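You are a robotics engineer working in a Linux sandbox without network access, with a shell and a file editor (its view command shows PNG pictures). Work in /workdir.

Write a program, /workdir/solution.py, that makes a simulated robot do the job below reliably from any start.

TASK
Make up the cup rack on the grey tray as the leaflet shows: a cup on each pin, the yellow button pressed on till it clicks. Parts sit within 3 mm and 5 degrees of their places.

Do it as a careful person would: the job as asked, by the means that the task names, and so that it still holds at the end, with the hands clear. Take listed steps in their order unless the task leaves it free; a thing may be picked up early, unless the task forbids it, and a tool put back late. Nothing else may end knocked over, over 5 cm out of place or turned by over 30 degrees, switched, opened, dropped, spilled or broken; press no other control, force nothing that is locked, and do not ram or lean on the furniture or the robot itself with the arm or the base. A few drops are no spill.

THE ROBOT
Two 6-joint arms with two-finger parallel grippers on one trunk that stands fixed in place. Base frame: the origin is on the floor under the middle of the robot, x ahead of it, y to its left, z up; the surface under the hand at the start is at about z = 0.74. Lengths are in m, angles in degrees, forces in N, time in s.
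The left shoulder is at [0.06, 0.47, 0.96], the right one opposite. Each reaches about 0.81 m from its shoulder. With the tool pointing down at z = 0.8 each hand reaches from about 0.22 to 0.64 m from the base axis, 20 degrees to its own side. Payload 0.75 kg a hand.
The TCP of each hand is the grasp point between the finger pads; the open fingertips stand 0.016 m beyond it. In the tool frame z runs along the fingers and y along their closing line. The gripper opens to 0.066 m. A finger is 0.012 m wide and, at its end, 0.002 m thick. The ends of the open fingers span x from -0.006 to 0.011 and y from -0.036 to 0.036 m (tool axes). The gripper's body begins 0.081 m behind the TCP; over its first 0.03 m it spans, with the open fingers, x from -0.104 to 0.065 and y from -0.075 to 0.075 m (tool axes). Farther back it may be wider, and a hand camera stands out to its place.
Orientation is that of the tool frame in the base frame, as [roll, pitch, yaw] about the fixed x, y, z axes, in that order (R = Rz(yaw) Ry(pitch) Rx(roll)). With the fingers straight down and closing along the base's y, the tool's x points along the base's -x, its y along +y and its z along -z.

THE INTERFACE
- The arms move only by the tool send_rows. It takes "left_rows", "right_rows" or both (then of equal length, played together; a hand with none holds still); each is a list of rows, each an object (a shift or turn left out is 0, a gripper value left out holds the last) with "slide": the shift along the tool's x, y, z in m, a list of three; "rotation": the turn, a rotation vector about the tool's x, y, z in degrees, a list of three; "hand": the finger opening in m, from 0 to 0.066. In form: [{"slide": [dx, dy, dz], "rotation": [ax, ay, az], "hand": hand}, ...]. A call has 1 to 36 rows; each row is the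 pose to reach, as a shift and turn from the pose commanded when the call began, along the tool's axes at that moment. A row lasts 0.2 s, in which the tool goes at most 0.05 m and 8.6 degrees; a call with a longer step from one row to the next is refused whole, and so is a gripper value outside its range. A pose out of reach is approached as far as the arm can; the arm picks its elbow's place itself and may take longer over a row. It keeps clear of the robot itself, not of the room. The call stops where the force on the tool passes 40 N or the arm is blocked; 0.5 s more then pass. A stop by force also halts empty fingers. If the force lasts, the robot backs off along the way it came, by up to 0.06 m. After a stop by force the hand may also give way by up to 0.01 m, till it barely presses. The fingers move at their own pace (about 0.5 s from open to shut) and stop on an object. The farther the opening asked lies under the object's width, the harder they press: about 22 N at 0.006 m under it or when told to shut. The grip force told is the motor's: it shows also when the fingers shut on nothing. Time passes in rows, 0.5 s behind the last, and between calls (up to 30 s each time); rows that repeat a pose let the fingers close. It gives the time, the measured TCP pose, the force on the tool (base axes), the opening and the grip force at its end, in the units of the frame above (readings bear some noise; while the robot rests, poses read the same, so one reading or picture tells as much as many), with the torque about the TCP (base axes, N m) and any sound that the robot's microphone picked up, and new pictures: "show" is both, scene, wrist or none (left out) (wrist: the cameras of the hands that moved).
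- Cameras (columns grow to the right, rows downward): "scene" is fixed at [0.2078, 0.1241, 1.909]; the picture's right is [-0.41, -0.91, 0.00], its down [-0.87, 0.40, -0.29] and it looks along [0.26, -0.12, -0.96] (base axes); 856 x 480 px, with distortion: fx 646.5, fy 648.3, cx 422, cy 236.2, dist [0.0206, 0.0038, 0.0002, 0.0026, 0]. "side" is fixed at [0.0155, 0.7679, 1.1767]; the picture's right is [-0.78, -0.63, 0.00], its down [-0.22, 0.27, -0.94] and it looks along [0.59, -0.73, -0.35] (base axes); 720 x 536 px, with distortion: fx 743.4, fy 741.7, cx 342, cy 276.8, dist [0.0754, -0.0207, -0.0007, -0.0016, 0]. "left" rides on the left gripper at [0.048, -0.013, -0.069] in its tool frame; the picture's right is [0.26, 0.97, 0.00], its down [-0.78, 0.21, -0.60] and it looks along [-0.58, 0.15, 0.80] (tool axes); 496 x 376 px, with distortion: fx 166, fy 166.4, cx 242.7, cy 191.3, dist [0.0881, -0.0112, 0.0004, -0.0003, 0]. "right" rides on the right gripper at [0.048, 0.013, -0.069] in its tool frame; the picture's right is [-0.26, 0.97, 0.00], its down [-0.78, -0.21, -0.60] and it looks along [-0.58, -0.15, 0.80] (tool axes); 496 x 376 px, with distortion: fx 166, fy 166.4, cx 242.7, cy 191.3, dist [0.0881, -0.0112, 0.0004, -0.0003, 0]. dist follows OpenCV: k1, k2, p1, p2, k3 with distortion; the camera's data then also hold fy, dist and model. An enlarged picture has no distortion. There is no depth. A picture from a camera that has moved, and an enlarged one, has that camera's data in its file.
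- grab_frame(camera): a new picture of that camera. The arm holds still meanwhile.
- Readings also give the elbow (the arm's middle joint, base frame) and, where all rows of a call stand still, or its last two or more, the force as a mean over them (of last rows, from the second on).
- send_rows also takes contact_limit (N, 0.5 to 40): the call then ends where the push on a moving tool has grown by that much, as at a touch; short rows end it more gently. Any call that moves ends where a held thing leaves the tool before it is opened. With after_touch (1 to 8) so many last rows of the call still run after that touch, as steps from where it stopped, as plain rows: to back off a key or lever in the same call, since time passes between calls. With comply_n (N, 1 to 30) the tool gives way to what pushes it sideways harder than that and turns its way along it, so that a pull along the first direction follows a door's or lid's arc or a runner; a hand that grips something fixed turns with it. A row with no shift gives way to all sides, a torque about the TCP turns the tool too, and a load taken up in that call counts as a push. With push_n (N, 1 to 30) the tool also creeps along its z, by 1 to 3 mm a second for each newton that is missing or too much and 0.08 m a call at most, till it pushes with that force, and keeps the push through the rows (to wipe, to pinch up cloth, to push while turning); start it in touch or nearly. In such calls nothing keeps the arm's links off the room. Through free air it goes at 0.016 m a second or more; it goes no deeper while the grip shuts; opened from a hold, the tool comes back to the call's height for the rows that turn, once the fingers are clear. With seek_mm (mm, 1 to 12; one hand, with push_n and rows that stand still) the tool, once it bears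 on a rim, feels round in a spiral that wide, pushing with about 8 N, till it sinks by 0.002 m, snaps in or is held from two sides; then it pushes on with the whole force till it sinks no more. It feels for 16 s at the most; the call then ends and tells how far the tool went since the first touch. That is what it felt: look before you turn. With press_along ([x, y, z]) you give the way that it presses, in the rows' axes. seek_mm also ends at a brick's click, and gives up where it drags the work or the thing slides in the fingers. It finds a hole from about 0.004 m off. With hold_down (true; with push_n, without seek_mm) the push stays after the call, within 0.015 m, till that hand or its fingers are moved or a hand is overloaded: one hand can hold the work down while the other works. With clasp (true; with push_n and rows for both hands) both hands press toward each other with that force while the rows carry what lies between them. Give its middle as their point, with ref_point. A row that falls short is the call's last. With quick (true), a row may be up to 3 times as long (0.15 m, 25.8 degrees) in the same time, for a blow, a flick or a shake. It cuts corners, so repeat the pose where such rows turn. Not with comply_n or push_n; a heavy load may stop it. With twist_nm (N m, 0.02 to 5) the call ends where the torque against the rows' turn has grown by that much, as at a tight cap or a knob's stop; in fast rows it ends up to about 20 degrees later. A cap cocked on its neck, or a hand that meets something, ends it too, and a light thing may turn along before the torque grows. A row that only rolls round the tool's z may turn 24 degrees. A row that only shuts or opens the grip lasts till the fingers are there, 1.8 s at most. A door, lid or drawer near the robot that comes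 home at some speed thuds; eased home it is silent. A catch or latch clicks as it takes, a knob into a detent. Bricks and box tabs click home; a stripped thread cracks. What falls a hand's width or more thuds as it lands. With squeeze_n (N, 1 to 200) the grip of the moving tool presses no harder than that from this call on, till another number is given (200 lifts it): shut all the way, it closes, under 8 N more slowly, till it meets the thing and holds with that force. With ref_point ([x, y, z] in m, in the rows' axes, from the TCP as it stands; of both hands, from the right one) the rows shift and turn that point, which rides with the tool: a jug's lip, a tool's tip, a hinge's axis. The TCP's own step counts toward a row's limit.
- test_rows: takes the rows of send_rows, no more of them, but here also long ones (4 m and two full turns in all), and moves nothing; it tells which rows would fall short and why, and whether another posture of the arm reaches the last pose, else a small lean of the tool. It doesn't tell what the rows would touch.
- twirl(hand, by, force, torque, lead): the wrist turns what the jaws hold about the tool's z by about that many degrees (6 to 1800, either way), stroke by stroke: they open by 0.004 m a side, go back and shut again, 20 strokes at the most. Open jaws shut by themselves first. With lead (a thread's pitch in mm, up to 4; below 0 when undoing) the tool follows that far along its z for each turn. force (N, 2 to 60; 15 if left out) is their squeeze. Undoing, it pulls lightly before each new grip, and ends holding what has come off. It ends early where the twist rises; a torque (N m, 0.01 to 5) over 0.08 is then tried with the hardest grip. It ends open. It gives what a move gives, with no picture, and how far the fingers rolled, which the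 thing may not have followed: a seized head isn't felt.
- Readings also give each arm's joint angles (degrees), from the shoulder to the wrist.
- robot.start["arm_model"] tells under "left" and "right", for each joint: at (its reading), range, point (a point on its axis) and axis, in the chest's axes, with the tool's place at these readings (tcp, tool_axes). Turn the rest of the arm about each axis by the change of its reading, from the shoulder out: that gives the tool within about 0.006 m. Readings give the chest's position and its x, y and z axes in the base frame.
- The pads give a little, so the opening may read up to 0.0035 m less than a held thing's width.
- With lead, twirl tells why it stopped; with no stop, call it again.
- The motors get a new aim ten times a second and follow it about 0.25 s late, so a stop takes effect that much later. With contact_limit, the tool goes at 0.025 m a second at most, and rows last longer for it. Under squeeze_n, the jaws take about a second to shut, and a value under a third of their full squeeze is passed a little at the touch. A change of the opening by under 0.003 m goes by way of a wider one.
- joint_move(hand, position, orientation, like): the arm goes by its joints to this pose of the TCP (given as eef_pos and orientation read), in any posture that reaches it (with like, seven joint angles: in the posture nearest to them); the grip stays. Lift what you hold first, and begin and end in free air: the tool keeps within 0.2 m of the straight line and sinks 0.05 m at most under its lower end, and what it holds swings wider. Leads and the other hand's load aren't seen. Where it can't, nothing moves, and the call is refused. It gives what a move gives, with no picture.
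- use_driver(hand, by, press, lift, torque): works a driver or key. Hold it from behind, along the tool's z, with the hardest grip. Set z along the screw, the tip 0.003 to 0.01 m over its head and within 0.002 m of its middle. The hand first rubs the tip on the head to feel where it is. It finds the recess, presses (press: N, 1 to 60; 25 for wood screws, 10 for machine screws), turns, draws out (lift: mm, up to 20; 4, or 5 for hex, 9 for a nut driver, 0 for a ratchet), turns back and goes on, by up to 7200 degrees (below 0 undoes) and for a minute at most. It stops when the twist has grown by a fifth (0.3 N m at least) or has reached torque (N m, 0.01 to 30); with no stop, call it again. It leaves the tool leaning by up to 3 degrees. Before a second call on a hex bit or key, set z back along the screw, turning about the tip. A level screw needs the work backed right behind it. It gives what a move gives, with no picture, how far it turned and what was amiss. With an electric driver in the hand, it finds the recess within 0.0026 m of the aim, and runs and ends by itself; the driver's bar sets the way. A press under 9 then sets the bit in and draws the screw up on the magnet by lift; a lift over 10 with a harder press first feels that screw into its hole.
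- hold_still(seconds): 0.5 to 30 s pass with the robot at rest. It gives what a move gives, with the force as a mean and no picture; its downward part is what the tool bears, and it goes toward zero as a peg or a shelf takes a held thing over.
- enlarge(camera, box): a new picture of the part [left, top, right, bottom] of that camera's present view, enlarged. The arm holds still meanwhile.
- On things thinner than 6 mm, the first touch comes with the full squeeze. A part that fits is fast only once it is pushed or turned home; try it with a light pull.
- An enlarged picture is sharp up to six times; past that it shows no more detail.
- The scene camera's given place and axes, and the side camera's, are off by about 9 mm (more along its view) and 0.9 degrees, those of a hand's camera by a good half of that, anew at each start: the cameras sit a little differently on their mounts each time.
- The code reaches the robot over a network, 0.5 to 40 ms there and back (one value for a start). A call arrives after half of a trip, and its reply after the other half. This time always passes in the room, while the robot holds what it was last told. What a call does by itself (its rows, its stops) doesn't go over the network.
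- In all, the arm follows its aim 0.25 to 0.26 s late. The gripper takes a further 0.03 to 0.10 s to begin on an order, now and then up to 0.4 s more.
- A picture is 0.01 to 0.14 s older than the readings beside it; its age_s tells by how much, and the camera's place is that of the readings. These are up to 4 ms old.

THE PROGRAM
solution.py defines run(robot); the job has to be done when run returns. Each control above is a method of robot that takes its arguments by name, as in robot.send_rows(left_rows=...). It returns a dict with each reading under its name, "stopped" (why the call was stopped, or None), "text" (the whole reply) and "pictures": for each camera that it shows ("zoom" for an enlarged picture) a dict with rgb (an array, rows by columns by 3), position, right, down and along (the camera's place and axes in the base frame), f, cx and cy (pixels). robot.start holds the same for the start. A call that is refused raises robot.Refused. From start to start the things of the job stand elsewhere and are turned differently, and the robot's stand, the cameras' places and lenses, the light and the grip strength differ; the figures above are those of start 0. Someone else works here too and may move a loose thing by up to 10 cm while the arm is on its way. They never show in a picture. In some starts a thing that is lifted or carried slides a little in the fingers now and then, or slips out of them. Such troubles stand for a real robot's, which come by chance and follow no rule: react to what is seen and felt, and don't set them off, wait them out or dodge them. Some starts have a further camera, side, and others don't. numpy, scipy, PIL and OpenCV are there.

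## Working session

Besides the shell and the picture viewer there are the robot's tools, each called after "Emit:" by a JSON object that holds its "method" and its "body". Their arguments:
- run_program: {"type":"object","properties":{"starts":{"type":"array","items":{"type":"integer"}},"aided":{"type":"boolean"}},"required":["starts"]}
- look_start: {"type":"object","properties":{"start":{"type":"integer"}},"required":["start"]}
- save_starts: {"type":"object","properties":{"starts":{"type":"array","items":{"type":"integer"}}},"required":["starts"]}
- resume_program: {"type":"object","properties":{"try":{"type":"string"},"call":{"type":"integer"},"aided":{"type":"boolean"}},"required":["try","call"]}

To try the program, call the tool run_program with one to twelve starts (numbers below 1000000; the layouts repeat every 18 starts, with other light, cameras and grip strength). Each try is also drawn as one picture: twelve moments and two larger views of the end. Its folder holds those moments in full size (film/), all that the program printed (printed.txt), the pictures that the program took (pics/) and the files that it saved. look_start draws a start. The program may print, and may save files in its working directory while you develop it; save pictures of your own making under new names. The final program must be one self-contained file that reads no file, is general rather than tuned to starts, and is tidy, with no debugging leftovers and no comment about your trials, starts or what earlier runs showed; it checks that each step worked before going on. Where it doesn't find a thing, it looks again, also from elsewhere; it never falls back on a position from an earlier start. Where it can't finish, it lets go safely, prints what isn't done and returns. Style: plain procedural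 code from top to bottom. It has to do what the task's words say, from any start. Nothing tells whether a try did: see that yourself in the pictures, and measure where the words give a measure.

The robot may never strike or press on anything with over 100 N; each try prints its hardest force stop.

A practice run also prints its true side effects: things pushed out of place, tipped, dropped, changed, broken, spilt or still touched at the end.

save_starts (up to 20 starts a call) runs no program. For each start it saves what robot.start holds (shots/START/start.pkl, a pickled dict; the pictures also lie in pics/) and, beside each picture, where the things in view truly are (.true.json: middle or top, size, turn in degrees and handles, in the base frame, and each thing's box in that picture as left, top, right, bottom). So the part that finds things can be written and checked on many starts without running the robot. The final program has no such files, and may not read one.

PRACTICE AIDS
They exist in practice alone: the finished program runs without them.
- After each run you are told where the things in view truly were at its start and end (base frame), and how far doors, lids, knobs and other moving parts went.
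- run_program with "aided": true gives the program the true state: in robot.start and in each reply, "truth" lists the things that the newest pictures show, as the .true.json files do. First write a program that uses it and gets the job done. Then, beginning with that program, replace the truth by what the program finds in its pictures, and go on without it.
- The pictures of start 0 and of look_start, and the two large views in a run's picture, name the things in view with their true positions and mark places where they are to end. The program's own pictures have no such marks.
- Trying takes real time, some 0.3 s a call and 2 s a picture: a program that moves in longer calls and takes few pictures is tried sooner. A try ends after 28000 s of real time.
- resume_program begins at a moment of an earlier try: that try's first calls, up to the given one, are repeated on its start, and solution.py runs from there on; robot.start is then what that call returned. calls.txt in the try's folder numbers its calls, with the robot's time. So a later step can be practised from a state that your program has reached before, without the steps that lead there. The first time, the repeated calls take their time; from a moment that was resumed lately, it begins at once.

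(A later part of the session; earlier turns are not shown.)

```bash
cd /workdir && cat src/g_plan.py
```

```text
# ---------------------------------------------------------------- keeping clear, and choosing grips

def skin(solids, spacing):
    """Points all over the faces of some solids."""
    points = []
    for part in solids:
        for triangle in part["corners"][ConvexHull(part["corners"]).simplices]:
            count = int(2 * length(triangle - np.roll(triangle, 1, 0)).max() / spacing) + 1
            mix = [(a, b, count - a - b) for a in range(count + 1) for b in range(count + 1 - a)]
            points.append(np.array(mix) / count @ triangle)
    points = np.vstack([part["corners"] for part in solids] + points)
    return points[np.unique(np.round(points / spacing), axis=0, return_index=True)[1]]


SKINS = {kind: skin(SHAPES[kind]["solids"], (14 if kind in (*HANDS, "forearm") else 8) * MM)
         for kind in ("left", "right", "forearm", "finger+", "finger-", "bar", "pin", "cup", "button")}


def gap(points, spare=(), reach=0.05):
    """For each set of points, how far it is from the nearest standing thing."""
    flat = points.reshape(-1, 3).astype(np.float32)
    least = np.minimum(4 * (flat[:, 2] - TABLE), reach)
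    low = np.flatnonzero(flat[:, 2] < TABLE + 0.33)
    x, y, z = flat[low].T.copy()
    for name in standing():
        if name in spare:
            continue
        frame, solids = where(name), SHAPES[BODIES[name]["kind"]]["solids"]
        corners = carry(frame, np.vstack([part["corners"] for part in solids]))
        start, end = corners.min(0) - reach, corners.max(0) + reach
        near = low[(z < end[2]) & (x > start[0]) & (x < end[0]) & (y > start[1]) & (y < end[1])]
        local = carry(inverse(frame), flat[near])
        for part in solids if len(near) else ():
            least[near] = np.minimum(least[near], (local @ part["planes"][:, :3].T + part["planes"][:, 3]).max(1))
    return least.reshape(points.shape[:-1]).min(-1)


def clearance(hand, joints, width, spare=()):
    """For each set of joint angles, the room that arm, hand and load have; the fingers may touch `spare`."""
    frames = true_pose(hand, joints)
    forearms = frames @ pose(-HAND_LENGTH * UP, turn("ZY", -joints[..., 5], -joints[..., 4]))
    near = [SKINS["finger+"] + (0, width / 2, 0), SKINS["finger-"] - (0, width / 2, 0)]
    load = ARMS[hand]["holds"]
    if load:
        near.append(carry(BODIES[load]["pose"], SKINS[BODIES[load]["kind"]]))
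    body = np.minimum(gap(carry(frames, SKINS[hand])), gap(carry(forearms, SKINS["forearm"])))
    return np.minimum(gap(carry(frames, np.vstack(near)), spare), np.maximum(body - 5 * MM, 0.4 * body))


def leg_costs(hand, starts, ends, width, count):
    """What straight moves of the joints cost, by their length and by how near they come to things."""
    joints = np.linspace(starts, ends, count)
    frames = true_pose(hand, joints.reshape(-1, 6)).reshape(count, -1, 4, 4)
    room = clearance(hand, joints.reshape(-1, 6), width).reshape(count, -1)
    load = ARMS[hand]["holds"]
    lowest = (frames @ BODIES[load]["pose"] if load else frames)[..., 2, 3]
    toll = 1 + 12 * np.clip(1 - room / 0.035, 0, 2) ** 2 + 3 * np.clip((TABLE + 0.13 - lowest) / 0.05, 0, 1)
    steps = length(np.diff(frames[..., :3, 3], axis=0)) + 0.001 * np.abs(ends - starts).max(-1) / count
    least = np.minimum(np.minimum(room[0], room[-1]) - 2 * MM, 8 * MM)
    return (steps * (toll[1:] + toll[:-1]) / 2).sum(0) + 100 * (room.min(0) < least) + 100 * (room[-1] < -2 * MM)


def ways_out(hand, joints, width):
    """The cheapest few stops above and behind a pose, with what it costs to get there."""
    frame = true_pose(hand, joints)
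    inward = unit((SHOULDER[hand] - frame[:3, 3]) * (1, 1, 0))
    shifts = [up * UP + back * inward + side * np.cross(UP, inward) for up in (0, 0.035, 0.075, 0.115, 0.16, 0.2)
              for back, side in ((0, 0), (0.03, 0), (0.07, 0), (0.13, 0), (0.06, 0.06), (0.06, -0.06))]
    stops = joints_for(hand, shifted(frame, np.array(shifts)))
    stops = np.vstack([joints, stops[leeway(hand, stops) > 0]])
    return stops, leg_costs(hand, np.broadcast_to(joints, stops.shape), stops, width, 9)


def travel(robot, hand, goal, width=None, anyway=False):
    """Takes the hand to a pose by a way that keeps clear of everything known, or `anyway` by the best there is."""
    opening = READING[hand + "_grip_width"] if width is None else max(width, READING[hand + "_grip_width"])
    start, end = ARMS[hand]["joints"], joints_for(hand, goal)
    (outs, out_costs), (ins, in_costs) = ways_out(hand, start, opening), ways_out(hand, end, opening)
    first, second = np.indices((len(outs), len(ins))).reshape(2, -1)
    known = out_costs[first] + in_costs[second]
    places = [true_pose(hand, stops)[:, :3, 3] for stops in (outs, ins)]
    span = length(places[0][first] - places[1][second])
    lower = np.minimum(places[0][first, 2], places[1][second, 2])
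    tried = np.unique(np.concatenate([np.argsort(known + span - liking * lower)[:6] for liking in (0, 2, 4, 8, 30)]))
    costs = known[tried] + leg_costs(hand, outs[first[tried]], ins[second[tried]], opening, 24)
    best = tried[costs.argmin()]
    if costs.min() > 100 and not anyway:
        return False
    return follow(robot, hand, [outs[first[best]], ins[second[best]], end], width=width)


def park(robot, hand):
    side = np.sign(SHOULDER[hand][1])
    goal = pose(SHOULDER[hand] + (0.09, 0.3 * side, 0.11), tool_axes(73 * side, 10))
    return length(where(hand)[:3, 3] - goal[:3, 3]) < 0.05 or any(travel(robot, hand, goal, None, True) for _ in range(3))


# For each kind of part, in the leaflet's order and in mm: its width and height, the heights at which it
# may be held (the best first), the opening to come with, how far out the pads meet its axis, how deep it
# goes into its seat and how well it has to be centred for that; then in N what the hand bears while it
# carries the part and once that rests in its seat.
FIGURES = ("width", "top", "holds", "opening", "pad", "depth", "within", "weight", "rests")
PARTS = {"bar": dict(zip(FIGURES, (40, 18, (10,), 56, 15, 22, 1.5, 6.5, 5))),
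         "button": dict(zip(FIGURES, (26, 16, (10,), 46, 13, 9, 0.7, 0, 0))),
         "pin": dict(zip(FIGURES, (16, 143, (100, 112, 88, 122), 36, 9, 17, 0.7, 0.6, -3))),
         "cup": dict(zip(FIGURES, (40, 88, (76, 56), 58, 9, 85, 1.0, 0.3, -2)))}
SETBACKS = Counter()


def pad(kind):
    """The point between the fingers that is brought to a part's axis."""
    return pose(np.array([3.4, 0, PARTS[kind]["pad"]]) * MM)


def grip_pose(kind, axes, height, along=0):
    """The hand's pose in the frame of a part."""
    return pose(np.stack(np.broadcast_arrays(0, along, height), -1) * MM, axes) @ inverse(pad(kind))


def stand_off(kind, height):
    """The hand's step back along its fingers to where it is well clear of a part."""
    return pose((0, 0, -(PARTS[kind]["top"] - height + 38) * MM))


def reach_costs(hand, frames):
    joints = joints_for(hand, frames)
    room = leeway(hand, joints)
    return np.where(room > 0, 3 * np.exp(-room / 4) + np.clip(np.abs(joints[..., 3]) - 30, 0, None) / 40, np.inf)


def station_costs(hand, kind, frames, height, rise, spare, most=6):
    """What it costs to have the hand at each pose, with the way in along the fingers and the way up."""
    ways = np.stack([frames, frames @ stand_off(kind, height), raised(frames, rise)])
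    costs = reach_costs(hand, ways).max(0)
    order = np.argsort(costs)
    chosen = order[np.isfinite(costs[order])][:most]
    out = np.full(len(frames), np.inf)
    if len(chosen):
        ways = np.concatenate([ways, [frames @ twist(untwist(stand_off(kind, height)) / 2)]])[:, chosen]
        room = clearance(hand, joints_for(hand, ways).reshape(-1, 6), PARTS[kind]["opening"] * MM, spare)
        room = room.reshape(4, -1).min(0)
        out[chosen] = np.where(room > 1.5 * MM, costs[chosen] + 6 * np.exp(-room / (5 * MM)), np.inf)
    return out


def round_station(hand, name, place, rise, lean, height):
    """The best azimuth, and its cost, for holding a round part at a place."""
    kind = BODIES[name]["kind"]
    offsets = np.array([0, 3, -3, 7, -7, 13, -13, 21, -21, 32, -32, 45, -45, 60, -60, 78, -78])
    azimuths = bearing(hand, place) + offsets
    frames = pose(place) @ grip_pose(kind, tool_axes(azimuths, lean), height)
    before = dict(BODIES[name])
    attach(name, None, pose(place))
    costs = station_costs(hand, kind, frames, height, rise, [name], len(offsets)) + np.abs(offsets) / 100
    BODIES[name].update(before)
    return costs.min(), azimuths[costs.argmin()]


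def plan_round(name, place, rise, hands=HANDS, origin=None):
    """The cheapest way for one hand to take a round part and set it at a place, coming down by `rise`."""
    kind = BODIES[name]["kind"]
    origin = where(name)[:3, 3] if origin is None else origin
    best = {"cost": np.inf}
    options = [(abs(lean - 20) / 25 + max(lean - 33, 0) / 4 + 0.4 * rank, lean, height)
               for lean in (5, 12, 20, 27, 33, 37, 41, 44, 47, 51) for rank, height in enumerate(PARTS[kind]["holds"])]
    for base, lean, height in sorted(options):
        for hand in hands:
            cost = base + SETBACKS[name, hand] + 2 * SETBACKS[name, hand, lean]
            if cost > best["cost"] - 0.3 or max(length((end - SHOULDER[hand])[:2]) for end in (origin, place)) \
                    > 0.61 + 0.21 * np.sin(np.radians(lean)):
                continue
            put_cost, put_azimuth = round_station(hand, name, place, rise, lean, height)
            if cost + put_cost < best["cost"]:
                take_cost, take_azimuth = round_station(hand, name, origin, 0.03, lean, height)
                if cost + put_cost + take_cost < best["cost"]:
                    best = {"cost": cost + put_cost + take_cost, "hand": hand, "name": name, "height": height,
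                            "lean": lean, "grip": grip_pose(kind, tool_axes(take_azimuth, lean), height),
                            "turn": put_azimuth - take_azimuth}
    return best


# At long reach the bar is as much as a shoulder can raise. So the hand may close on it a little
# askew, and it tips the bar onto its near edge, which brings the arm in, before it takes the weight.

SIDES, LEANS = (values.ravel() for values in np.meshgrid((90, -90), (10, 20, 28, 35, 40, 45)))
SKEWS, ROLLS = (values.ravel() for values in np.meshgrid((-4, 0, 4), np.arange(-12, 13, 4)))
TIPS = np.arange(-36, 37, 6)
BAR_HOLDS = grip_pose("bar", tool_axes(SIDES, LEANS), np.full(len(LEANS), 10))
BAR_GRIPS = pose(10 * MM * UP, turn("zy", SKEWS, ROLLS)) @ pose(-10 * MM * UP) @ BAR_HOLDS[:, None]
BAR_EDGES = np.sign(TIPS)[:, None] * (20 * MM, 0, 0)
BAR_TIPS = pose(BAR_EDGES, turn("y", TIPS)) @ pose(-BAR_EDGES)
HOLD_COSTS = np.abs(LEANS - 20) / 25 + np.clip(LEANS - 35, 0, None) / 5
GRIP_COSTS = SKEWS ** 2 / 16 + ROLLS ** 2 / 50
TIP_COSTS = TIPS ** 2 / 900


def strain_costs(hand, frames):
    """What it costs to bear the bar at each pose, by its moment and the arm's about the shoulder."""
    elbow, wrist, tool = arm_chain(hand, joints_for(hand, frames))
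    moment = sum(weight * length((point - SHOULDER[hand])[..., :2])
                 for weight, point in ((8.5, elbow), (7.9, wrist), (11, tool[..., :3, 3])))
    return reach_costs(hand, frames) + np.exp((moment - 13.1) / 0.35)


def rough_bar_costs(hand, origins, goal):
    """For each origin and hold, what carrying the bar would cost with nothing in the way."""
    origins = origins[..., None, None, :, :]
    return (HOLD_COSTS + strain_costs(hand, raised(goal, 0.035) @ BAR_HOLDS)
            + (GRIP_COSTS + reach_costs(hand, origins @ BAR_GRIPS)).min(-1)
            + (TIP_COSTS + strain_costs(hand, origins @ BAR_TIPS @ BAR_HOLDS[:, None])).min(-1))


def bar_station(hand, frame, grips, rise):
    before = dict(BODIES["bar"])
    attach("bar", None, frame)
    costs = station_costs(hand, "bar", frame @ grips, 10, rise, ["bar"], 8)
    BODIES["bar"].update(before)
    return costs


def plan_bar(origin, goal):
    """The cheapest way for one hand to carry the bar from one pose to another."""
    best = {"cost": np.inf}
    options = [(cost + SETBACKS["bar", hand, LEANS[k]], hand, k)
               for hand in HANDS for k, cost in enumerate(rough_bar_costs(hand, origin, goal))]
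    for cost, hand, k in sorted(options)[:6]:
        if cost >= best["cost"]:
            break
        hold, tipped = BAR_HOLDS[k], origin @ BAR_TIPS @ BAR_HOLDS[k]
        room = clearance(hand, joints_for(hand, tipped), 0.04, ["bar"])
        tips = np.where(room > 2 * MM, TIP_COSTS + strain_costs(hand, tipped) + 6 * np.exp(-room / (5 * MM)), np.inf)
        grips = GRIP_COSTS + bar_station(hand, origin, BAR_GRIPS[k], 0)
        cost = (HOLD_COSTS[k] + tips.min() + grips.min() + strain_costs(hand, raised(goal, 0.035) @ hold)
                + bar_station(hand, goal, hold[None], 0.035)[0] + SETBACKS["bar", hand, LEANS[k]])
        if cost < best["cost"]:
            best = {"cost": cost, "hand": hand, "name": "bar", "height": 10, "lean": LEANS[k], "turn": 0, "hold": hold,
                    "grip": BAR_GRIPS[k, grips.argmin()], "tip": BAR_TIPS[tips.argmin()]}
    return best


def plan_hook(origin, end):
    """The cheapest way to have the corners of the open fingertips in two of the bar's holes at both poses."""
    side, lean, along = (values.ravel() for values in np.meshgrid((0, 180), (15, 22, 28, 34, 40), (-105, -35, 35, 105)))
    grips = pose(np.c_[0 * along, along, 0 * along + 14] * MM, tool_axes(side, lean)) @ pose((-8.3 * MM, 0, -16 * MM))
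    plans = []
    for hand in HANDS:
        costs = np.abs(lean - 22) / 25 + np.abs(along) / 70 + sum(bar_station(hand, frame, grips, 0) for frame in (origin, end))
        plans.append({"cost": costs.min(), "hand": hand, "name": "bar", "height": 10, "grip": grips[costs.argmin()]})
    return min(plans, key=lambda plan: plan["cost"])


def plan_slide(goal, limit):
    """Where to slide the bar, and how, so that it can be taken to its goal for less than the limit."""
    origin = where("bar")
    x, y, yaw = (values.ravel() for values in np.meshgrid(np.arange(-0.12, 0.05, 0.008), np.arange(-0.15, 0.16, 0.025),
                                                         np.arange(-16, 17, 4)))
    steps = np.c_[x, y, np.zeros((len(x), 3)), np.radians(yaw)]
    ways = origin @ twist(np.linspace(0.25, 1, 4)[:, None, None] * steps)
    outline = SKINS["bar"][(np.abs(SKINS["bar"][:, 2] - 0.012) < 0.004)][::2]
    room = gap(carry(ways, outline), ["bar"])
    free = (room.min(0) > min(gap(carry(origin, outline)[None], ["bar"])[0] - MM, 9 * MM)) & (room[-1] > 11 * MM)
    ends, toll = ways[-1, free], (8 * np.hypot(x, y) + np.abs(yaw) / 16 + 3 * np.exp(-room[-1] / 0.008))[free]
    rough = toll + np.min([rough_bar_costs(hand, ends, goal).min(-1) for hand in HANDS], 0)
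    best = {"cost": limit}
    for k in np.argsort(rough)[:25]:
        cost = toll[k] + plan_bar(ends[k], goal)["cost"] if rough[k] < best["cost"] else np.inf
        if cost < best["cost"]:
            plan = plan_hook(origin, ends[k])
            if np.isfinite(plan["cost"]):
                best = dict(plan, cost=cost, end=ends[k])
    return best
```

```bash
cd /workdir && cat src/i_survey.py; cat dev/harness.py; cat dev/sum.sh; ls runs
```

```text
# ---------------------------------------------------------------- finding things on the table

CELL = 2.5 * MM
GRID = np.stack(np.meshgrid(np.arange(0.18, 0.84, CELL), np.arange(-0.8, 0.8, CELL), TABLE), -1)[:, :, 0]


def set_up_things(robot):
    add_body("scene camera", None, camera_pose(robot.start["pictures"]["scene"]))
    add_body("stand", "stand", pose(TABLE * UP))
    for name in ("tray", "leaflet", "bar", "block", "button"):
        add_body(name, name, NOWHERE)
    for number, socket in enumerate(SOCKETS, 1):
        add_body(f"pin {number}", "pin", pose(np.r_[socket, 13] * MM), "block")
        add_body(f"cup {number}", "cup", NOWHERE)


def from_above(view, height):
    """A view as it would look from straight above, for what lies at one height over the table."""
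    if ("above", height) not in view:
        pixels = project(view, carry(inverse(where(view["camera"])), GRID + height * UP))
        view["above", height] = {"image": colours(view["image"], pixels), "valid": in_picture(view, pixels)}
    return view["above", height]


def right_colour(flat, kind):
    """Where in a view from above the colour suits the top of a kind of thing."""
    rgb = flat["image"]
    usual = np.median(rgb[flat["valid"]].mean(-1)) if flat["valid"].any() else 0
    if kind == "bar":
        return cv2.dilate(rgb.mean(-1), np.ones((9, 9))) < usual
    if kind == "cup":
        whiteness = cv2.dilate(2 * rgb.min(-1) - rgb.max(-1), np.ones((7, 7)))
        return cv2.erode(whiteness, np.ones((5, 5))) > 0.9 * usual
    if kind == "button":
        yellow = (rgb[..., :2].min(-1) - rgb[..., 2]) / (rgb.sum(-1) + 20)
        around = cv2.circle(np.zeros((21, 21), np.uint8), (10, 10), 10, 1)
        return cv2.erode(yellow, np.ones((5, 5))) > np.maximum(1.5 * cv2.dilate(yellow, around), 0.15)
    return True


def scan(view, kind, count):
    """The likeliest poses for a kind of thing that stands on the table, by its level top edges."""
    rows = SHAPES[kind]["edges"]
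    rows = rows[(np.abs(rows[:, 5]) < 0.01) & (np.maximum(rows[:, 8], rows[:, 11]) > 0.9)]
    rows = rows[np.searchsorted(np.cumsum(rows[:, 15]), (np.arange(90) + 0.5) / 90 * rows[:, 15].sum())]
    heights = np.round(rows[:, 2] / (8 * MM)) * 8 * MM
    border, maps, round_part = 80, {}, kind in ("cup", "button")
    for height in set(heights):
        flat = from_above(view, height)
        maps[height] = np.pad(edge_maps(flat, 2 - round_part) * flat["valid"],
                              ((0, 0), (border, border), (border, border)))
    normals = np.cross(UP, rows[:, 3:6])
    signs = np.sign((normals * rows[:, 12:15]).sum(1).round(6))
    angles = np.arctan2(normals[:, 1], normals[:, 0]) + np.pi * (signs < 0)
    best, yaws = np.zeros(GRID.shape[:2], np.float32), np.zeros(GRID.shape[:2])
    for yaw in (0,) if round_part else range(-90, 90, 2):
        layers = np.round((angles + np.radians(yaw)) * 6 / np.pi).astype(int) % 12 + 12 * (signs == 0)
        cells = np.round(rows[:, :3] @ turn("z", yaw).T / CELL).astype(int) + border
        score = np.zeros_like(best)
        for height, layer, (x, y, _) in zip(heights, layers, cells):
            score += maps[height][layer, y:y + len(best), x:x + best.shape[1]]
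        best, yaws = np.maximum(best, score), np.where(score > best, yaw, yaws)
    best *= right_colour(from_above(view, heights[0]), kind)
    peaks = np.argwhere((best > 0) & (best == cv2.dilate(best, np.ones((11, 11)))))
    peaks = sorted(map(tuple, peaks), key=lambda peak: -best[peak])[:count]
    return [pose(GRID[peak], turn("z", yaws[peak])) for peak in peaks]


def find(view, name, frames):
    """Tries a lost thing at each of some poses, and leaves it where it matches the view best, if well enough."""
    kind, names = BODIES[name]["kind"], with_riders(name)
    camera = BODIES[view["camera"]]["pose"]
    planar = {name: slack((4, 4, 0), (0, 0, 2))}
    best, best_frame = 0.73 if kind == "cup" else 0.6, NOWHERE
    for frame in frames:
        attach(name, None, frame)
        if gap(raised(frame, 0.01)[None, None, :3, 3], names)[0] < 0.008:
            continue
        shown = fit([view], names, planar)[0][name][0]
        frame = where(name)
        share = overall(fit([view], names, {**planar, view["camera"]: slack((0, 0, 12), 0)}, (2, 1.5, 1.5))[0])
        BODIES[view["camera"]]["pose"] = camera
        if share > best and shown > {"button": 5, "cup": 12}.get(kind, 40):
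            best, best_frame = share, frame
    attach(name, None, best_frame)


def find_lost(view):
    """Seeks every lost thing that stands on the table."""
    for kind in ("tray", "leaflet", "block", "bar", "button", "cup"):
        names = [name for name in named(kind) if lost(name) and not BODIES[name]["parent"]]
        if names and kind != "leaflet":
            frames = scan(view, kind, 16 if kind == "cup" else 8)
            if kind in ("tray", "block"):
                frames += [frame @ pose(axes=turn("z", 180)) for frame in frames]
            for name in names:
                find(view, name, frames)
        elif names and not lost("tray"):
            attach("leaflet", None, where("tray") @ pose((0.19, 0, 0)))
            find(view, "leaflet", search(view, names, "leaflet", slack((45, 90, 0), (0, 0, 4)), 4, 30000))


def seats(kind):
    """Where the parts of a kind belong: on what, and at which pose in its frame. The outermost come first."""
    places = {"bar": [("tray", (0, 0, 20))], "button": [("tray", (*STUD, 18))],
              "pin": [("bar", (0, y, 1)) for y in HOLES],
              "cup": [(pin, (0, 0, 58)) for pin in named("pin") if BODIES[pin]["parent"] == "bar"]}[kind]
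    return sorted([(parent, pose(np.array(place) * MM)) for parent, place in places],
                  key=lambda seat: -abs(seat_pose(seat)[1, 3]))


def sitter(seat):
    """The name of the part that is at a seat, if any."""
    return next((name for name, body in BODIES.items()
                 if body["parent"] == seat[0] and length(body["pose"][:3, 3] - seat[1][:3, 3]) < 0.01), None)


def shows(view, name, least, unseen):
    """Whether a view shows a thing about where it is taken to be; `unseen` is the answer where it is hidden."""
    before, rides = BODIES[name]["pose"], BODIES[name]["parent"] is not None
    shown, share = fit([view], [name], {name: slack((2, 2, 0), (rides, rides, 0.7))}, (5, 3, 2, 1.5, 1.5))[0][name]
    if rides or length(BODIES[name]["pose"][:3, 3] - before[:3, 3]) < 3 * MM:
        BODIES[name]["pose"] = before
    return share > least if shown > 5 else unseen


def check_riders(robot, view, root):
    """Checks the parts in the block or on the tray, and tries the lost ones at the empty places there."""
    close = zoomed(robot, "scene", view, np.vstack([corners_of(root), corners_of(root) + 0.14 * UP]), 2, 5)
    free = {root: slack((3, 3, 0), (0, 0, 1.5)), "scene camera": slack((5, 5, 12), 0.2)}
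    before = {name: BODIES[name]["pose"] for name in free}
    fit([close], with_riders(root), free, (9, 7, 5, 3, 2, 1.5))
    for name in sorted(with_riders(root), key=lambda name: -len(lineage(name)))[:-1]:
        if len(with_riders(name)) == 1 and not shows(close, name, 0.33, True):
            attach(name, None, NOWHERE)
    for name in [name for kind in PARTS for name in named(kind) if lost(name) and not BODIES[name]["parent"]]:
        kind = BODIES[name]["kind"]
        for seat in seats(kind) + [("block", pose(np.r_[socket, 13] * MM)) for socket in SOCKETS if kind == "pin"]:
            if lost(name) and root in lineage(seat[0]) and not sitter(seat):
                attach(name, seat[0], seat_pose(seat))
                if not shows(close, name, 0.47, False):
                    attach(name, None, NOWHERE)
    for name in free:
        BODIES[name]["pose"] = before[name]


def look_from_above(robot):
    """Checks all that is known in the scene camera's picture, and seeks there what is not."""
    for hand in HANDS:
        park(robot, hand)
    view = make_view(take(robot.grab_frame(camera="scene"))["pictures"]["scene"], "scene camera")
    known = [name for name in standing() if name != "stand" and not BODIES[name]["parent"]]
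    if known:
        fit([view], known, {"scene camera": slack(2, 0.1)})
    for name in known:
        if not shows(view, name, 0.5, True):
            attach(name, None, NOWHERE)
    find_lost(view)
    if not known:
        found = [name for name in standing() if name != "stand"]
        free = {name: slack((4, 4, 0), (0, 0, 2)) for name in found if not BODIES[name]["parent"]}
        fit([view], found, {"scene camera": slack((9, 9, 12), 0.9), **free}, (3, 2, 2, 1.5, 1.5, 1.5))
    for root in ("block", "tray"):
        if not lost(root):
            check_riders(robot, view, root)
    return view


def look_with_hand(robot, hand, swing):
    """Looks over the table from high up; tells whether the hand's camera and its place were found."""
    azimuth = swing * np.sign(SHOULDER[hand][1])
    goal = pose(SHOULDER[hand] + turn("z", azimuth) @ (0.38, 0, 0.04), tool_axes(azimuth, 10))
    if not park(robot, HANDS[hand == "left"]) or not travel(robot, hand, goal, OPEN):
        return False
    view = hand_views(robot, hand)[0]
    ARMS[hand]["camera found"] = ARMS[hand]["camera found"] or fit_camera_to_fingers(view, hand) > 0.8
    placed = ARMS[hand]["camera found"] and bool(sight(hand, [view]))
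    if placed or lost("tray"):
        find_lost(view)
    return placed


def missing():
    return [name for name in BODIES if lost(name) and name not in ("leaflet", "block")]


def survey(robot):
    """Looks over the table; while something is missing, also more closely and from the hands."""
    view = look_from_above(robot)
    for x, y in ((x, y) for y in (0, 0.3, -0.3, 0.6, -0.6) for x in (0.65, 0.35)):
        if missing():
            find_lost(zoomed(robot, "scene", view, np.array([(x, y, TABLE)]), 2.5, 2.5))
    for swing, hand in ((swing, hand) for swing in (-45, -5, -70) for hand in HANDS):
        if missing():
            look_with_hand(robot, hand, swing)

# ======== development harness (not part of the final program)
import pickle as _pk, time as _tm, copy as _cp, os as _os, traceback as _tb
np.set_printoptions(precision=1,suppress=True,linewidth=220)
_T=open('trace.txt','w'); _S=[]; _N={'pic':0,'loc':0,'call':0}; _os.makedirs('ov',exist_ok=True); _t0=_tm.time()
def say(*a): print('[%d c%d %.0fs]'%(_N['loc'],_N['call'],_tm.time()-_t0),*a,file=_T,flush=True)
def _six(T): s=untwist(T); return np.r_[s[:3]*1e3,np.degrees(s[3:])]
def _overlay(view,names,s=1.5):
    im=np.clip(view['image'][:,:,::-1]*1.5,0,255).astype('u1'); im=cv2.resize(im,None,fx=s,fy=s,interpolation=cv2.INTER_CUBIC); im=cv2.copyMakeBorder(im,0,max(0,570-len(im)),0,0,0)[:570]
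    for n in names:
        rows=samples(view,n)
        if not len(rows): continue
        _,px,nr,sg=in_image(view,inverse(where(view['camera']))@where(n),rows); off,cl=find_edges(view,px,nr,sg,1.5)
        for p,o,c in zip(px,off,cl):
            x,y=np.round((p+.5)*s-.5).astype(int); im[max(y,0):y+2,max(x,0):x+2]=(0,255,0) if c>.2 and abs(o)<1 else (0,200,255) if c>.2 else (0,0,255)
    return im
_mv=make_view
def make_view(picture,camera):
    v=_mv(picture,camera); _N['pic']+=1; v['id']=_N['pic']
    _pk.dump((dict(picture,rgb=cv2.imencode('.png',picture['rgb'],[16,1])[1]),camera),open('ov/p%03d.pkl'%v['id'],'wb')); return v
_loc=locate
def locate(views,names,free,*a,**k):
    _N['loc']+=1; _S.append((_N['loc'],_cp.deepcopy(BODIES),_cp.deepcopy(ARMS),[v['id'] for v in views],names,free,a,k)); b=next(iter(free)); P=BODIES[b]['pose']
    m,left=_loc(views,names,free,*a,**k); _S[-1]+=({n:BODIES[n]['pose'] for n in free},)
    say('  locate',b,'%.2f'%overall(m),'step',_six(inverse(P)@BODIES[b]['pose']),'sd',np.sqrt(np.diag(left))*np.r_[[1e3]*3,[57.3]*3],' '.join('%s:%d/%.1f'%(n,*q) for n,q in m.items()))
    return m,left
class _Robot:
    def __init__(s,r): s._r=r
    def __getattr__(s,n):
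        f=getattr(s._r,n)
        if n in('start','Refused'): return f
        def call(**k):
            r=f(**k); _N['call']+=1
            if n not in('grab_frame','enlarge'):
                h=k.get('hand') or ('left' if 'left_rows' in k else 'right'); opt={a:b for a,b in k.items() if a[-4:]!='rows'}
                if n=='send_rows': opt['n']=len(k[h+'_rows'])
                extra=[l for l in r['text'].split('\n') if l.split(':')[0] not in r and l.strip()]
                say('   ',n,h[0],opt,'t%.0f'%r['time'],np.array(r[h+'_eef_pos'])*1e3,'F',r[h+'_wrist_force'],'w%.1f'%(r[h+'_grip_width']*1e3),r[h+'_grip_force'],(r['stopped'] or '')[:75],{a:b for a,b in r.items() if a not in s._r.start and 'mean force' not in a and 'allow a turn' not in a and 'stop' not in a} or '',extra or '')
            return r
        return call
_F=[]; _fo=follow
def follow(robot,hand,path,*a,**k):
    arm=ARMS[hand]; b=(arm['joints'],arm['way'],arm['lag']); r=_fo(robot,hand,path,*a,**k); G=true_pose(hand,path[-1]); P=BODIES[arm['holds']]['pose'][:3,3] if arm['holds'] else np.zeros(3)
    _F.append((hand,b,path[-1],arm['joints'],arm_joints(hand,arm['aim']),arm['way'],arm['holds'],k.get('free',True),r,arm['bears'],READING[hand+'_wrist_force']))
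    say('      err',(carry(where(hand),P)-carry(G,P))*1e3,'dq',(arm['joints']-path[-1])*10,'q',arm['joints'].round(0),'way',arm['way'].astype(int)); return r
def _wrap(name,before=None,after=None):
    f=globals().get(name)
    if f is None: return
    def w(*a,**k):
        if before: say('>>',name,before(*a,**k))
        r=f(*a,**k)
        if after: say('<<',name,after(r,*a,**k))
        return r
    globals()[name]=w
def _plan(p): return ' '.join('%s=%s'%(k,('%.1f'%v if isinstance(v,float) else v)) for k,v in p.items() if k in('name','hand','cost','lean','height','turn'))+(' seat %s %s'%(p['seat'][0],p['seat'][1][:3,3]*1e3) if 'seat' in p else '')
_wrap('try_plan',lambda r,p:_plan(p),lambda x,r,p:(x,p.get('name')))
_wrap('slide_bar',lambda r,p:_plan(p),lambda x,r,p:(x,_six(inverse(p['end'])@where('bar'))))
_wrap('approach',None,lambda x,*a:x); _wrap('pick',None,lambda x,*a:bool(x)); _wrap('press',None,lambda x,*a:(x,SOUNDS))
_wrap('centre',None,lambda x,*a:x)
_wrap('travel',None,lambda x,r,h,*a:(x,h))
_wrap('lower',None,lambda x,r,h,seat,y:(x,_six(inverse(seat_pose(seat))@where(ARMS[h]['holds']))[:5]))
_wrap('off_seat',None,lambda x,n,seat:'%s %.1f %s'%(n,x*1e3,_six(inverse(seat_pose(seat))@where(n))[:5]))
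_wrap('look_with_hand',None,lambda x,r,h,s:(x,h,s))
_wrap('find',None,lambda x,v,n,f:(n,'lost' if lost(n) else where(n)[:2,3]*1e3))
_fit=fit; _L={}
def fit(views,names,*a,**k):
    r=_fit(views,names,*a,**k); _L['m']=r[0]; return r
_sh=shows; _SH=[]
def shows(view,name,*a):
    r=_sh(view,name,*a); _SH.append('%s:%d/%.2f%s'%(name,*_L['m'][name],'' if r else '!!')); return r
_lfa=look_from_above
def look_from_above(robot):
    _SH.clear(); v=_lfa(robot); _N['loc']+=1; _S.append((_N['loc'],_cp.deepcopy(BODIES),_cp.deepcopy(ARMS),[v['id']],[n for n in standing() if n!='stand'],{},(),{},{}))
    say('== survey',' '.join(_SH),'LOST',[n for n in BODIES if lost(n)]); return v
_run=run
def run(robot):
    try: _run(_Robot(robot))
    except Exception: say(_tb.format_exc()); raise
    finally: _pk.dump(_S,open('states.pkl','wb')); _pk.dump((BODIES,ARMS,_F),open('end.pkl','wb'))
#!/bin/sh
# one line per step
grep "try_plan\|<< lower\|<< approach F\|travel (F\|centre F\|slide_bar\|LOST \['\|<< press" /workdir/runs/$1/trace.txt | sed -E 's/== survey.*LOST/LOST/; s/array//; s/np.True_/True/; s/cost=//; s/hand=//; s/name=//; s/height=/h/; s/lean=/l/; s/ turn=[-0-9.]+//; s/  +/ /g' | awk '/>> /{printf "\n%s %s ",$1,$2} {sub(/^\[[0-9]+ c[0-9]+ [0-9]+s\] (<<|>>)? ?(try_plan )?/,""); printf "%s | ", $0}' | cut -c1-${2:-260}; echo
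002_start1
003_start0
004_start0
005_start0
006_start0
007_start0
008_start0
009_start4
010_start5
011_start4
011_start5
011_start8
012_start17
012_start4
012_start5
012_start6
012_start8
013_start8
014_start8
015_start17
015_start5
015_start6
015_start8
016_start0
016_start17
016_start6
016_start8
017_start19
017_start22
017_start26
017_start32
018_start32
019_start32
020_start32
021_start32
022_start32
023_start32
024_start32
025_start32
026_start35
026_start36
026_start40
026_start41
026_start42
026_start44
026_start45
026_start50
```

```bash
cd /workdir && ls runs/026_start44 runs/026_start44/film; cat dev/ov.py dev/pv.py dev/watch.py; sh dev/sum.sh 026_start44 200
```

```text
runs/026_start44:
calls.txt
end.pkl
film
film.png
ov
pics
printed.txt
solution.py
states.pkl
trace.txt

runs/026_start44/film:
00_0s.png
01_80s.png
02_136s.png
03_253s.png
04_438s.png
05_637s.png
06_737s.png
07_905s.png
08_1128s.png
09_1380s.png
10_1473s.png
11_1568s.png
# usage: ov.py run k [k...]  -> dev/a.png (overlays after the fit)
from dbg import *
g=load('z'); I=[]
for k in sys.argv[2:]:
    V,names,free,a,kw=replay(g,sys.argv[1],int(k),True)
    ims=[overlay(g,v,names,1.5 if v['size'][0]<600 else 1) for v in V]; H=max(len(i) for i in ims)
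    im=np.hstack([cv2.copyMakeBorder(i,0,H-len(i),0,0,0) for i in ims]); cv2.putText(im,k,(5,25),0,.9,(0,0,255),2); I.append(im)
W=max(i.shape[1] for i in I)
if W<900 and len(I)>1:
    H=max(len(i) for i in I); I=[cv2.copyMakeBorder(i,0,H-len(i),0,W-i.shape[1],0) for i in I]; I+=[I[0]*0]*(len(I)%2); I=[np.hstack(I[k:k+2]) for k in range(0,len(I),2)]; W*=2
cv2.imwrite('/workdir/dev/a.png',np.vstack([cv2.copyMakeBorder(i,0,0,0,W-i.shape[1],0) for i in I]))
# usage: pv.py run id [id...] -> raw pictures (ov/pNNN) ; id may be Lk for those of locate k
import pickle,sys,cv2,numpy as np
run=sys.argv[1]; S=None; ids=[]
for a in sys.argv[2:]:
    if a[0]=='L':
        S=S or pickle.load(open(f'/workdir/runs/{run}/states.pkl','rb')); k,*off=a[1:].split('+'); v=[s for s in S if s[0]==int(k)][0][3]
        ids+=[v[0]+int(off[0])] if off else v
    else: ids.append(int(a))
I=[]
for i in ids:
    p,c=pickle.load(open(f'/workdir/runs/{run}/ov/p%03d.pkl'%i,'rb')); im=cv2.imdecode(p['rgb'],1)[:,:,::-1].copy(); s=min(800/im.shape[1],520/im.shape[0]); im=cv2.resize(im,None,fx=s,fy=s,interpolation=cv2.INTER_CUBIC)
    im=np.clip(im*(160/max(np.percentile(im,85),30)),0,255).astype('u1')
    im=cv2.copyMakeBorder(im,0,520-len(im),0,800-im.shape[1],0); cv2.putText(im,str(i),(5,25),0,.9,(0,0,255),2); I.append(im)
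I+=[I[0]*0]*(len(I)%2); cv2.imwrite('/workdir/dev/a.png',np.vstack([np.hstack(I[k:k+2]) for k in range(0,len(I),2)])); print(ids)
import time, numpy as np
def watch(robot,label,n,dt):
    for k in range(n):
        r=robot.grab_frame(camera='scene')
        T=sorted([t for t in r['truth'] if t['name'] in('mandrel pin','rack bar')],key=lambda t:(t['name'],t['centre'][1]))
        print(label,k,*['%d,%d,%d/%s'%(*np.round(np.array(t['centre'])*1e3),t.get('tilt')) for t in T])
        time.sleep(dt)
from scipy.spatial.transform import Rotation
def mv(robot,d,n=4,hand='right',**k):
    r=robot.hold_still(seconds=0.5); R=Rotation.from_euler('xyz',r[hand+'_orientation'],degrees=True).as_matrix(); d=R.T@np.array(d)*1e-3
    r=robot.send_rows(**{hand+'_rows':[{'slide':(d*min(i+1,n)/n).tolist()} for i in range(n+1)]},**k); print('  moved',r[hand+'_eef_pos'],r[hand+'_wrist_force'],r['stopped'])
def grip(robot,ws,hand='right',**k):
    r=robot.send_rows(**{hand+'_rows':[{'hand':w*1e-3} for w in ws]},**k); print('  grip',r[hand+'_grip_width'],r[hand+'_grip_force'])
LOST ['cup 5'] | 
[6 c14 slide_bar 7.3 left bar h10 | slide_bar (True, ([ 15.1, -17.7, 0. , -0. , 0. , 8. ])) | 
[10 c32 6.6 left bar h10 l28 seat tray [ 0. 0. 20.] | lower (True, ([-0. , -0.3, -0. , -0.1, 0.1])) | (True, 'bar') | 
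[21 c69 5.6 right button h10 l37 seat tray [-46.2 105. 18. ] | lower (True, ([1.9, 1.1, 1.3, 0.2, 0. ])) | press (True, ['snap']) | (True, 'button') | 
[32 c109 4.8 left cup 4 h76 l41 seat None [350. 80. 740.] | lower (True, ([ 1.2, -1. , -0.8, -0.3, -0.2])) | (True, 'cup 4') | 
[43 c145 5.2 right pin 5 h100 l20 seat bar [0. 0. 1.] | lower (True, ([-0.2, 0.1, -0.9, -0.2, 0.3])) | (True, 'pin 5') | 
[58 c198 0.0 left pin 5 h100 l20 seat bar [ 0. 140. 1.] | lower (True, ([ 0.4, -0.3, -1.2, -0.4, -0.4])) | (True, 'pin 5') | 
[69 c243 0.0 right pin 3 h100 l20 seat bar [ 0. -140. 1.] | lower (True, ([ 0.2, 0.5, -1.2, 0.5, -0.1])) | (True, 'pin 3') | 
[80 c280 1.6 right pin 2 h100 l33 seat bar [ 0. 70. 1.] | lower (True, ([ 0.1, 0.2, -0.6, 0.5, -0.3])) | (True, 'pin 2') | 
[103 c351 0.4 right pin 4 h100 l20 seat bar [ 0. -70. 1.] | lower (True, ([ 0.1, 0.6, -0.9, 0.9, -1.2])) | (True, 'pin 4') | 
[114 c392 0.4 right pin 1 h100 l20 seat bar [0. 0. 1.] | lower (True, ([ 0. , -0. , -0.8, -0.1, 0.1])) | (True, 'pin 1') | 
[125 c434 0.1 left cup 2 h76 l20 seat pin 5 [ 0. 0. 58.] | lower (True, ([-1.5, -0.4, -1.6, 0.1, 0.3])) | (True, 'cup 2') | 
[136 c469 0.1 right cup 4 h76 l20 seat pin 3 [ 0. 0. 58.] | lower (True, ([-0.9, -0.7, -1.2, -0. , -0. ])) | (True, 'cup 4') | 
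[147 c507 0.5 left cup 1 h76 l20 seat pin 2 [ 0. 0. 58.] | lower (True, ([-0.7, 0.8, -1.3, 0.2, 0.2])) | (True, 'cup 1') | 
[158 c549 3.0 left cup 5 h76 l37 seat pin 4 [ 0. 0. 58.] | lower (True, ([ 0.4, 0.5, -0.1, 0.1, -0.2])) | (True, 'cup 5') | 
[169 c589 1.5 left cup 3 h76 l27 seat pin 1 [ 0. 0. 58.] | lower (True, ([-0.3, -1. , -0.9, -0.4, 0.7])) | (True, 'cup 3') | LOST ['cup 1', 'pin 2', 'cup 2', 'pin 3', 'cup 3', 'cup 4', 'cup 5'] | 
[191 c655 0.0 right pin 4 h100 l20 seat bar [ 0. -140. 1.] | approach False | (False, 'pin 4') | LOST ['pin 1', 'cup 1', 'pin 2', 'cup 2', 'pin 3', 'cup 3', 'pin 4', 'cup 4', 'pin 5', 'cup 5'] | 
[200 c690 inf | (False, None) | LOST ['pin 1', 'cup 1', 'pin 2', 'cup 2', 'pin 3', 'cup 3', 'pin 4', 'cup 4', 'pin 5', 'cup 5'] | 
[207 c721 inf | (False, None) | LOST ['pin 1', 'cup 1', 'pin 2', 'cup 2', 'pin 3', 'cup 3', 'pin 4', 'cup 4', 'pin 5', 'cup 5'] | 
[214 c752 0.0 right cup 1 h76 l20 seat None [350. 0. 740.] | approach False | (False, 'cup 1') | LOST ['pin 1', 'cup 1', 'pin 2', 'cup 2', 'pin 3', 'cup 3', 'pin 4', 'cup 4', 'pin 5', 'cup 5'] | 
[223 c787 inf | (False, None) | LOST ['pin 1', 'cup 1', 'pin 2', 'cup 2', 'pin 3', 'cup 3', 'pin 4', 'cup 4', 'pin 5', 'cup 5'] | 
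[230 c818 inf | (False, None) | LOST ['pin 1', 'cup 1', 'pin 2', 'cup 2', 'pin 3', 'cup 3', 'pin 4', 'cup 4', 'pin 5', 'cup 5'] | 
[237 c849 inf | (False, None) | LOST ['pin 1', 'cup 1', 'pin 2', 'cup 2', 'pin 3', 'cup 3', 'pin 4', 'cup 4', 'pin 5', 'cup 5'] | 
```

```bash
cd /workdir && awk '/^\[169 c589/{f=1} f{print} /== survey/&&f{n++; if(n==2) exit}' runs/026_start44/trace.txt | cut -c1-230 | grep -v "      err" | tail -62
```

```text
[169 c589 1127s] == survey tray:150/0.75 leaflet:162/0.84 block:89/0.86 cup 3:25/0.90 cup 1:60/0.91 cup 2:60/0.90 cup 4:74/0.86 cup 5:71/0.87 pin 1:98/0.78 button:65/0.66 LOST []
[169 c589 1127s] >> try_plan cost=1.5 hand=left name=cup 3 height=76 lean=27 turn=-96.7 seat pin 1 [ 0.  0. 58.]
[169 c590 1131s]     send_rows l {'n': 25} t811 [405.4 357.2 875.8] F [1.4, 1.4, 3.7] w57.8 0.1   
[169 c590 1131s] << travel (True, 'left')
[170 c592 1133s]   locate left 0.85 step [-0.6  0.1 -1.1  0.1 -0.3 -0. ] sd [1.5 1.6 0.8 0.2 0.1 0.3] cup 3:276/0.9
[170 c593 1134s]     send_rows l {'n': 4} t812 [404.2 362.9 858.7] F [-1.8, -0.1, 1.9] w57.8 0.0   
[170 c594 1136s]     send_rows l {'n': 5} t814 [415.2 371.2 832.2] F [-4.3, 1.3, 4.0] w57.8 0.0   
[171 c596 1138s]   locate left 0.84 step [ 0.1  0.1  0.4 -0.  -0.1 -0. ] sd [1.  1.1 0.5 0.2 0.1 0.4] cup 3:301/0.8
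[171 c597 1139s]     send_rows l {'n': 3} t815 [419.1 375.1 822. ] F [-5.6, 1.4, 3.0] w57.8 0.0   
[171 c597 1139s] << approach True
[171 c598 1140s]     send_rows l {'n': 2} t816 [421.1 375.7 821.7] F [-3.6, 0.9, 3.2] w40.0 33.6   
[171 c599 1142s]     send_rows l {'n': 6} t818 [420.2 375.5 855.9] F [2.3, -2.5, -3.8] w40.0 33.3   
[171 c599 1142s] << pick True
[172 c600 1143s]   locate cup 3 0.74 step [ 2.   0.8  0.4  0.2 -0.3  0. ] sd [0.3 0.2 0.2 0.2 0.3 1.5] cup 3:132/0.8
[172 c601 1149s]     send_rows l {'n': 31} t825 [ 491.3   19.8 1012.7] F [-12.6, 12.1, -5.9] w40.0 32.9   
[172 c601 1149s] << travel (True, 'left')
[173 c603 1151s]   locate cup 3 0.82 step [-0.4  0.3  0.4  0.4  0.2  0. ] sd [0.1 0.1 0.2 0.1 0.2 1.5] cup 3:210/0.8
[174 c603 1151s]   locate left 0.78 step [-0.2 -0.4 -1.5 -0.2  0.1  0. ] sd [0.9 1.  0.6 0.1 0.1 0.2] tray:246/0.9 bar:127/0.7 block:95/0.7 pin 1:136/0.8 cup 4:36/0.6 cup 5:121/0.9
[174 c604 1152s]     send_rows l {'n': 3} t826 [ 489.2   16.4 1004. ] F [15.7, -15.2, 3.1] w40.0 33.0   
[175 c606 1154s]   locate cup 3 0.83 step [-0. -0.  0. -0.  0.  0.] sd [0.1 0.1 0.2 0.1 0.1 1.5] cup 3:212/0.8
[176 c606 1154s]   locate left 0.78 step [ 0.1 -0.1  0.2  0.   0.1 -0. ] sd [0.8 0.9 0.5 0.1 0.1 0.2] tray:246/0.9 bar:128/0.6 block:92/0.7 pin 1:129/0.8 cup 4:37/0.6 cup 5:107/0.9
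[176 c607 1155s]     send_rows l {'n': 2} t827 [488.5  16.5 998.9] F [14.9, -13.6, 2.5] w40.0 33.3   
[176 c608 1157s]     send_rows l {'n': 3} t828 [487.1  16.2 999.1] F [-12.2, 12.4, -5.6] w40.0 33.2   
[176 c609 1158s]     send_rows l {'n': 2} t829 [489.5  14.2 998.5] F [-0.9, 1.2, -0.8] w40.0 32.9   
[176 c610 1159s]     send_rows l {'n': 3} t830 [486.2  15.7 999.9] F [7.6, -7.2, -2.5] w40.0 33.4   
[176 c611 1160s]     send_rows l {'n': 3} t832 [487.   15.1 999.5] F [-10.7, 8.8, -3.8] w40.0 33.3   
[176 c611 1160s] << centre True
[176 c612 1162s]     send_rows l {'n': 6} t833 [486.9  15.1 983.7] F [15.4, -13.7, 1.2] w40.0 33.0   
[176 c613 1166s]     send_rows l {'n': 11} t836 [489.   16.  915.9] F [0.9, -1.8, 3.3] w40.0 32.7   
[176 c614 1173s]     send_rows l {'n': 6} t838 [489.6  17.6 905.2] F [-1.9, 1.6, 1.5] w40.8 32.6   
[177 c616 1175s]   locate cup 3 0.84 step [ 3.   1.3  6.3 -0.3 -0.   0. ] sd [0.2 0.1 0.1 0.1 0.1 1.5] cup 3:296/0.8
[178 c616 1176s]   locate left 0.62 step [ 1.   0.4  1.1 -0.   0.2  0.2] sd [0.9 1.  0.5 0.1 0.1 0.2] tray:218/0.9 bar:121/0.7 block:41/0.7 pin 1:18/0.6 cup 1:83/0.3 cup 4:10/0.4 cup 5:82/0.5
[178 c616 1176s] << off_seat cup 3 1.4 [-0.3 -1.  -0.9 -0.4  0.7]
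[178 c616 1176s] << lower (True, array([-0.3, -1. , -0.9, -0.4,  0.7]))
[178 c617 1186s]     send_rows l {'n': 2} t840 [489.   18.4 901. ] F [1.7, -2.1, 2.1] w41.0 12.1   
[178 c618 1192s]     send_rows l {'n': 2} t842 [489.5  20.4 899.2] F [-2.0, 0.3, 0.3] w42.7 0.1   
[178 c619 1197s]     send_rows l {'n': 2} t843 [488.2  19.7 899.7] F [0.2, 3.6, 0.9] w46.7 1.5   
[178 c620 1201s]     send_rows l {'n': 2} t844 [487.6  18.5 899.3] F [1.8, -1.4, 2.3] w54.7 0.1   
[178 c621 1209s]     send_rows l {'n': 8} t846 [475.6  39.2 944.3] F [4.5, -6.1, -1.9] w54.7 0.1   
[179 c623 1212s]   locate left 0.46 step [ 1.9 -0.8  0.4 -0.   0.1 -0.4] sd [0.7 0.7 0.4 0.1 0.1 0.2] tray:261/0.8 bar:161/0.6 block:21/0.6 pin 1:33/0.3 cup 1:161/0.2 cup 3:284/0.4 pin 4:28/0.3 cup 4:31/0.3 cup 5:129/0.4
[180 c623 1214s]   locate left 0.49 step [ 3.5 -7.4 -0.8 -2.3  0.7  0.8] sd [0.8 0.9 0.4 0.1 0.1 0.2] tray:268/0.8 bar:166/0.5 block:10/0.3 pin 1:43/0.5 cup 1:166/0.6 cup 3:277/0.4 pin 4:30/0.3 cup 4:41/0.4 cup 5:111/0.3
[180 c623 1214s] << try_plan (True, 'cup 3')
[180 c624 1254s]     send_rows l {'n': 36} t857 [ 182.1  732.6 1083.4] F [-1.2, -5.6, -4.9] w54.7 0.1   
[180 c625 1262s]     send_rows l {'n': 7} t859 [ 150.8  781.9 1056.8] F [0.1, -6.2, -2.4] w54.7 0.1   
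[180 c625 1262s] << travel (True, 'left')
[180 c626 1265s] << find ('tray', array([502.7, -13. ]))
[181 c628 1276s] == survey tray:147/0.48!! leaflet:162/0.84 block:91/0.77 cup 1:63/0.30!! cup 2:61/0.32!! cup 3:66/0.27!! cup 4:74/0.28!! cup 5:73/0.27!! pin 1:99/0.37 pin 2:96/0.32!! pin 3:102/0.29!! pin 4:101/0.41 pin 5:94/0.37 
```

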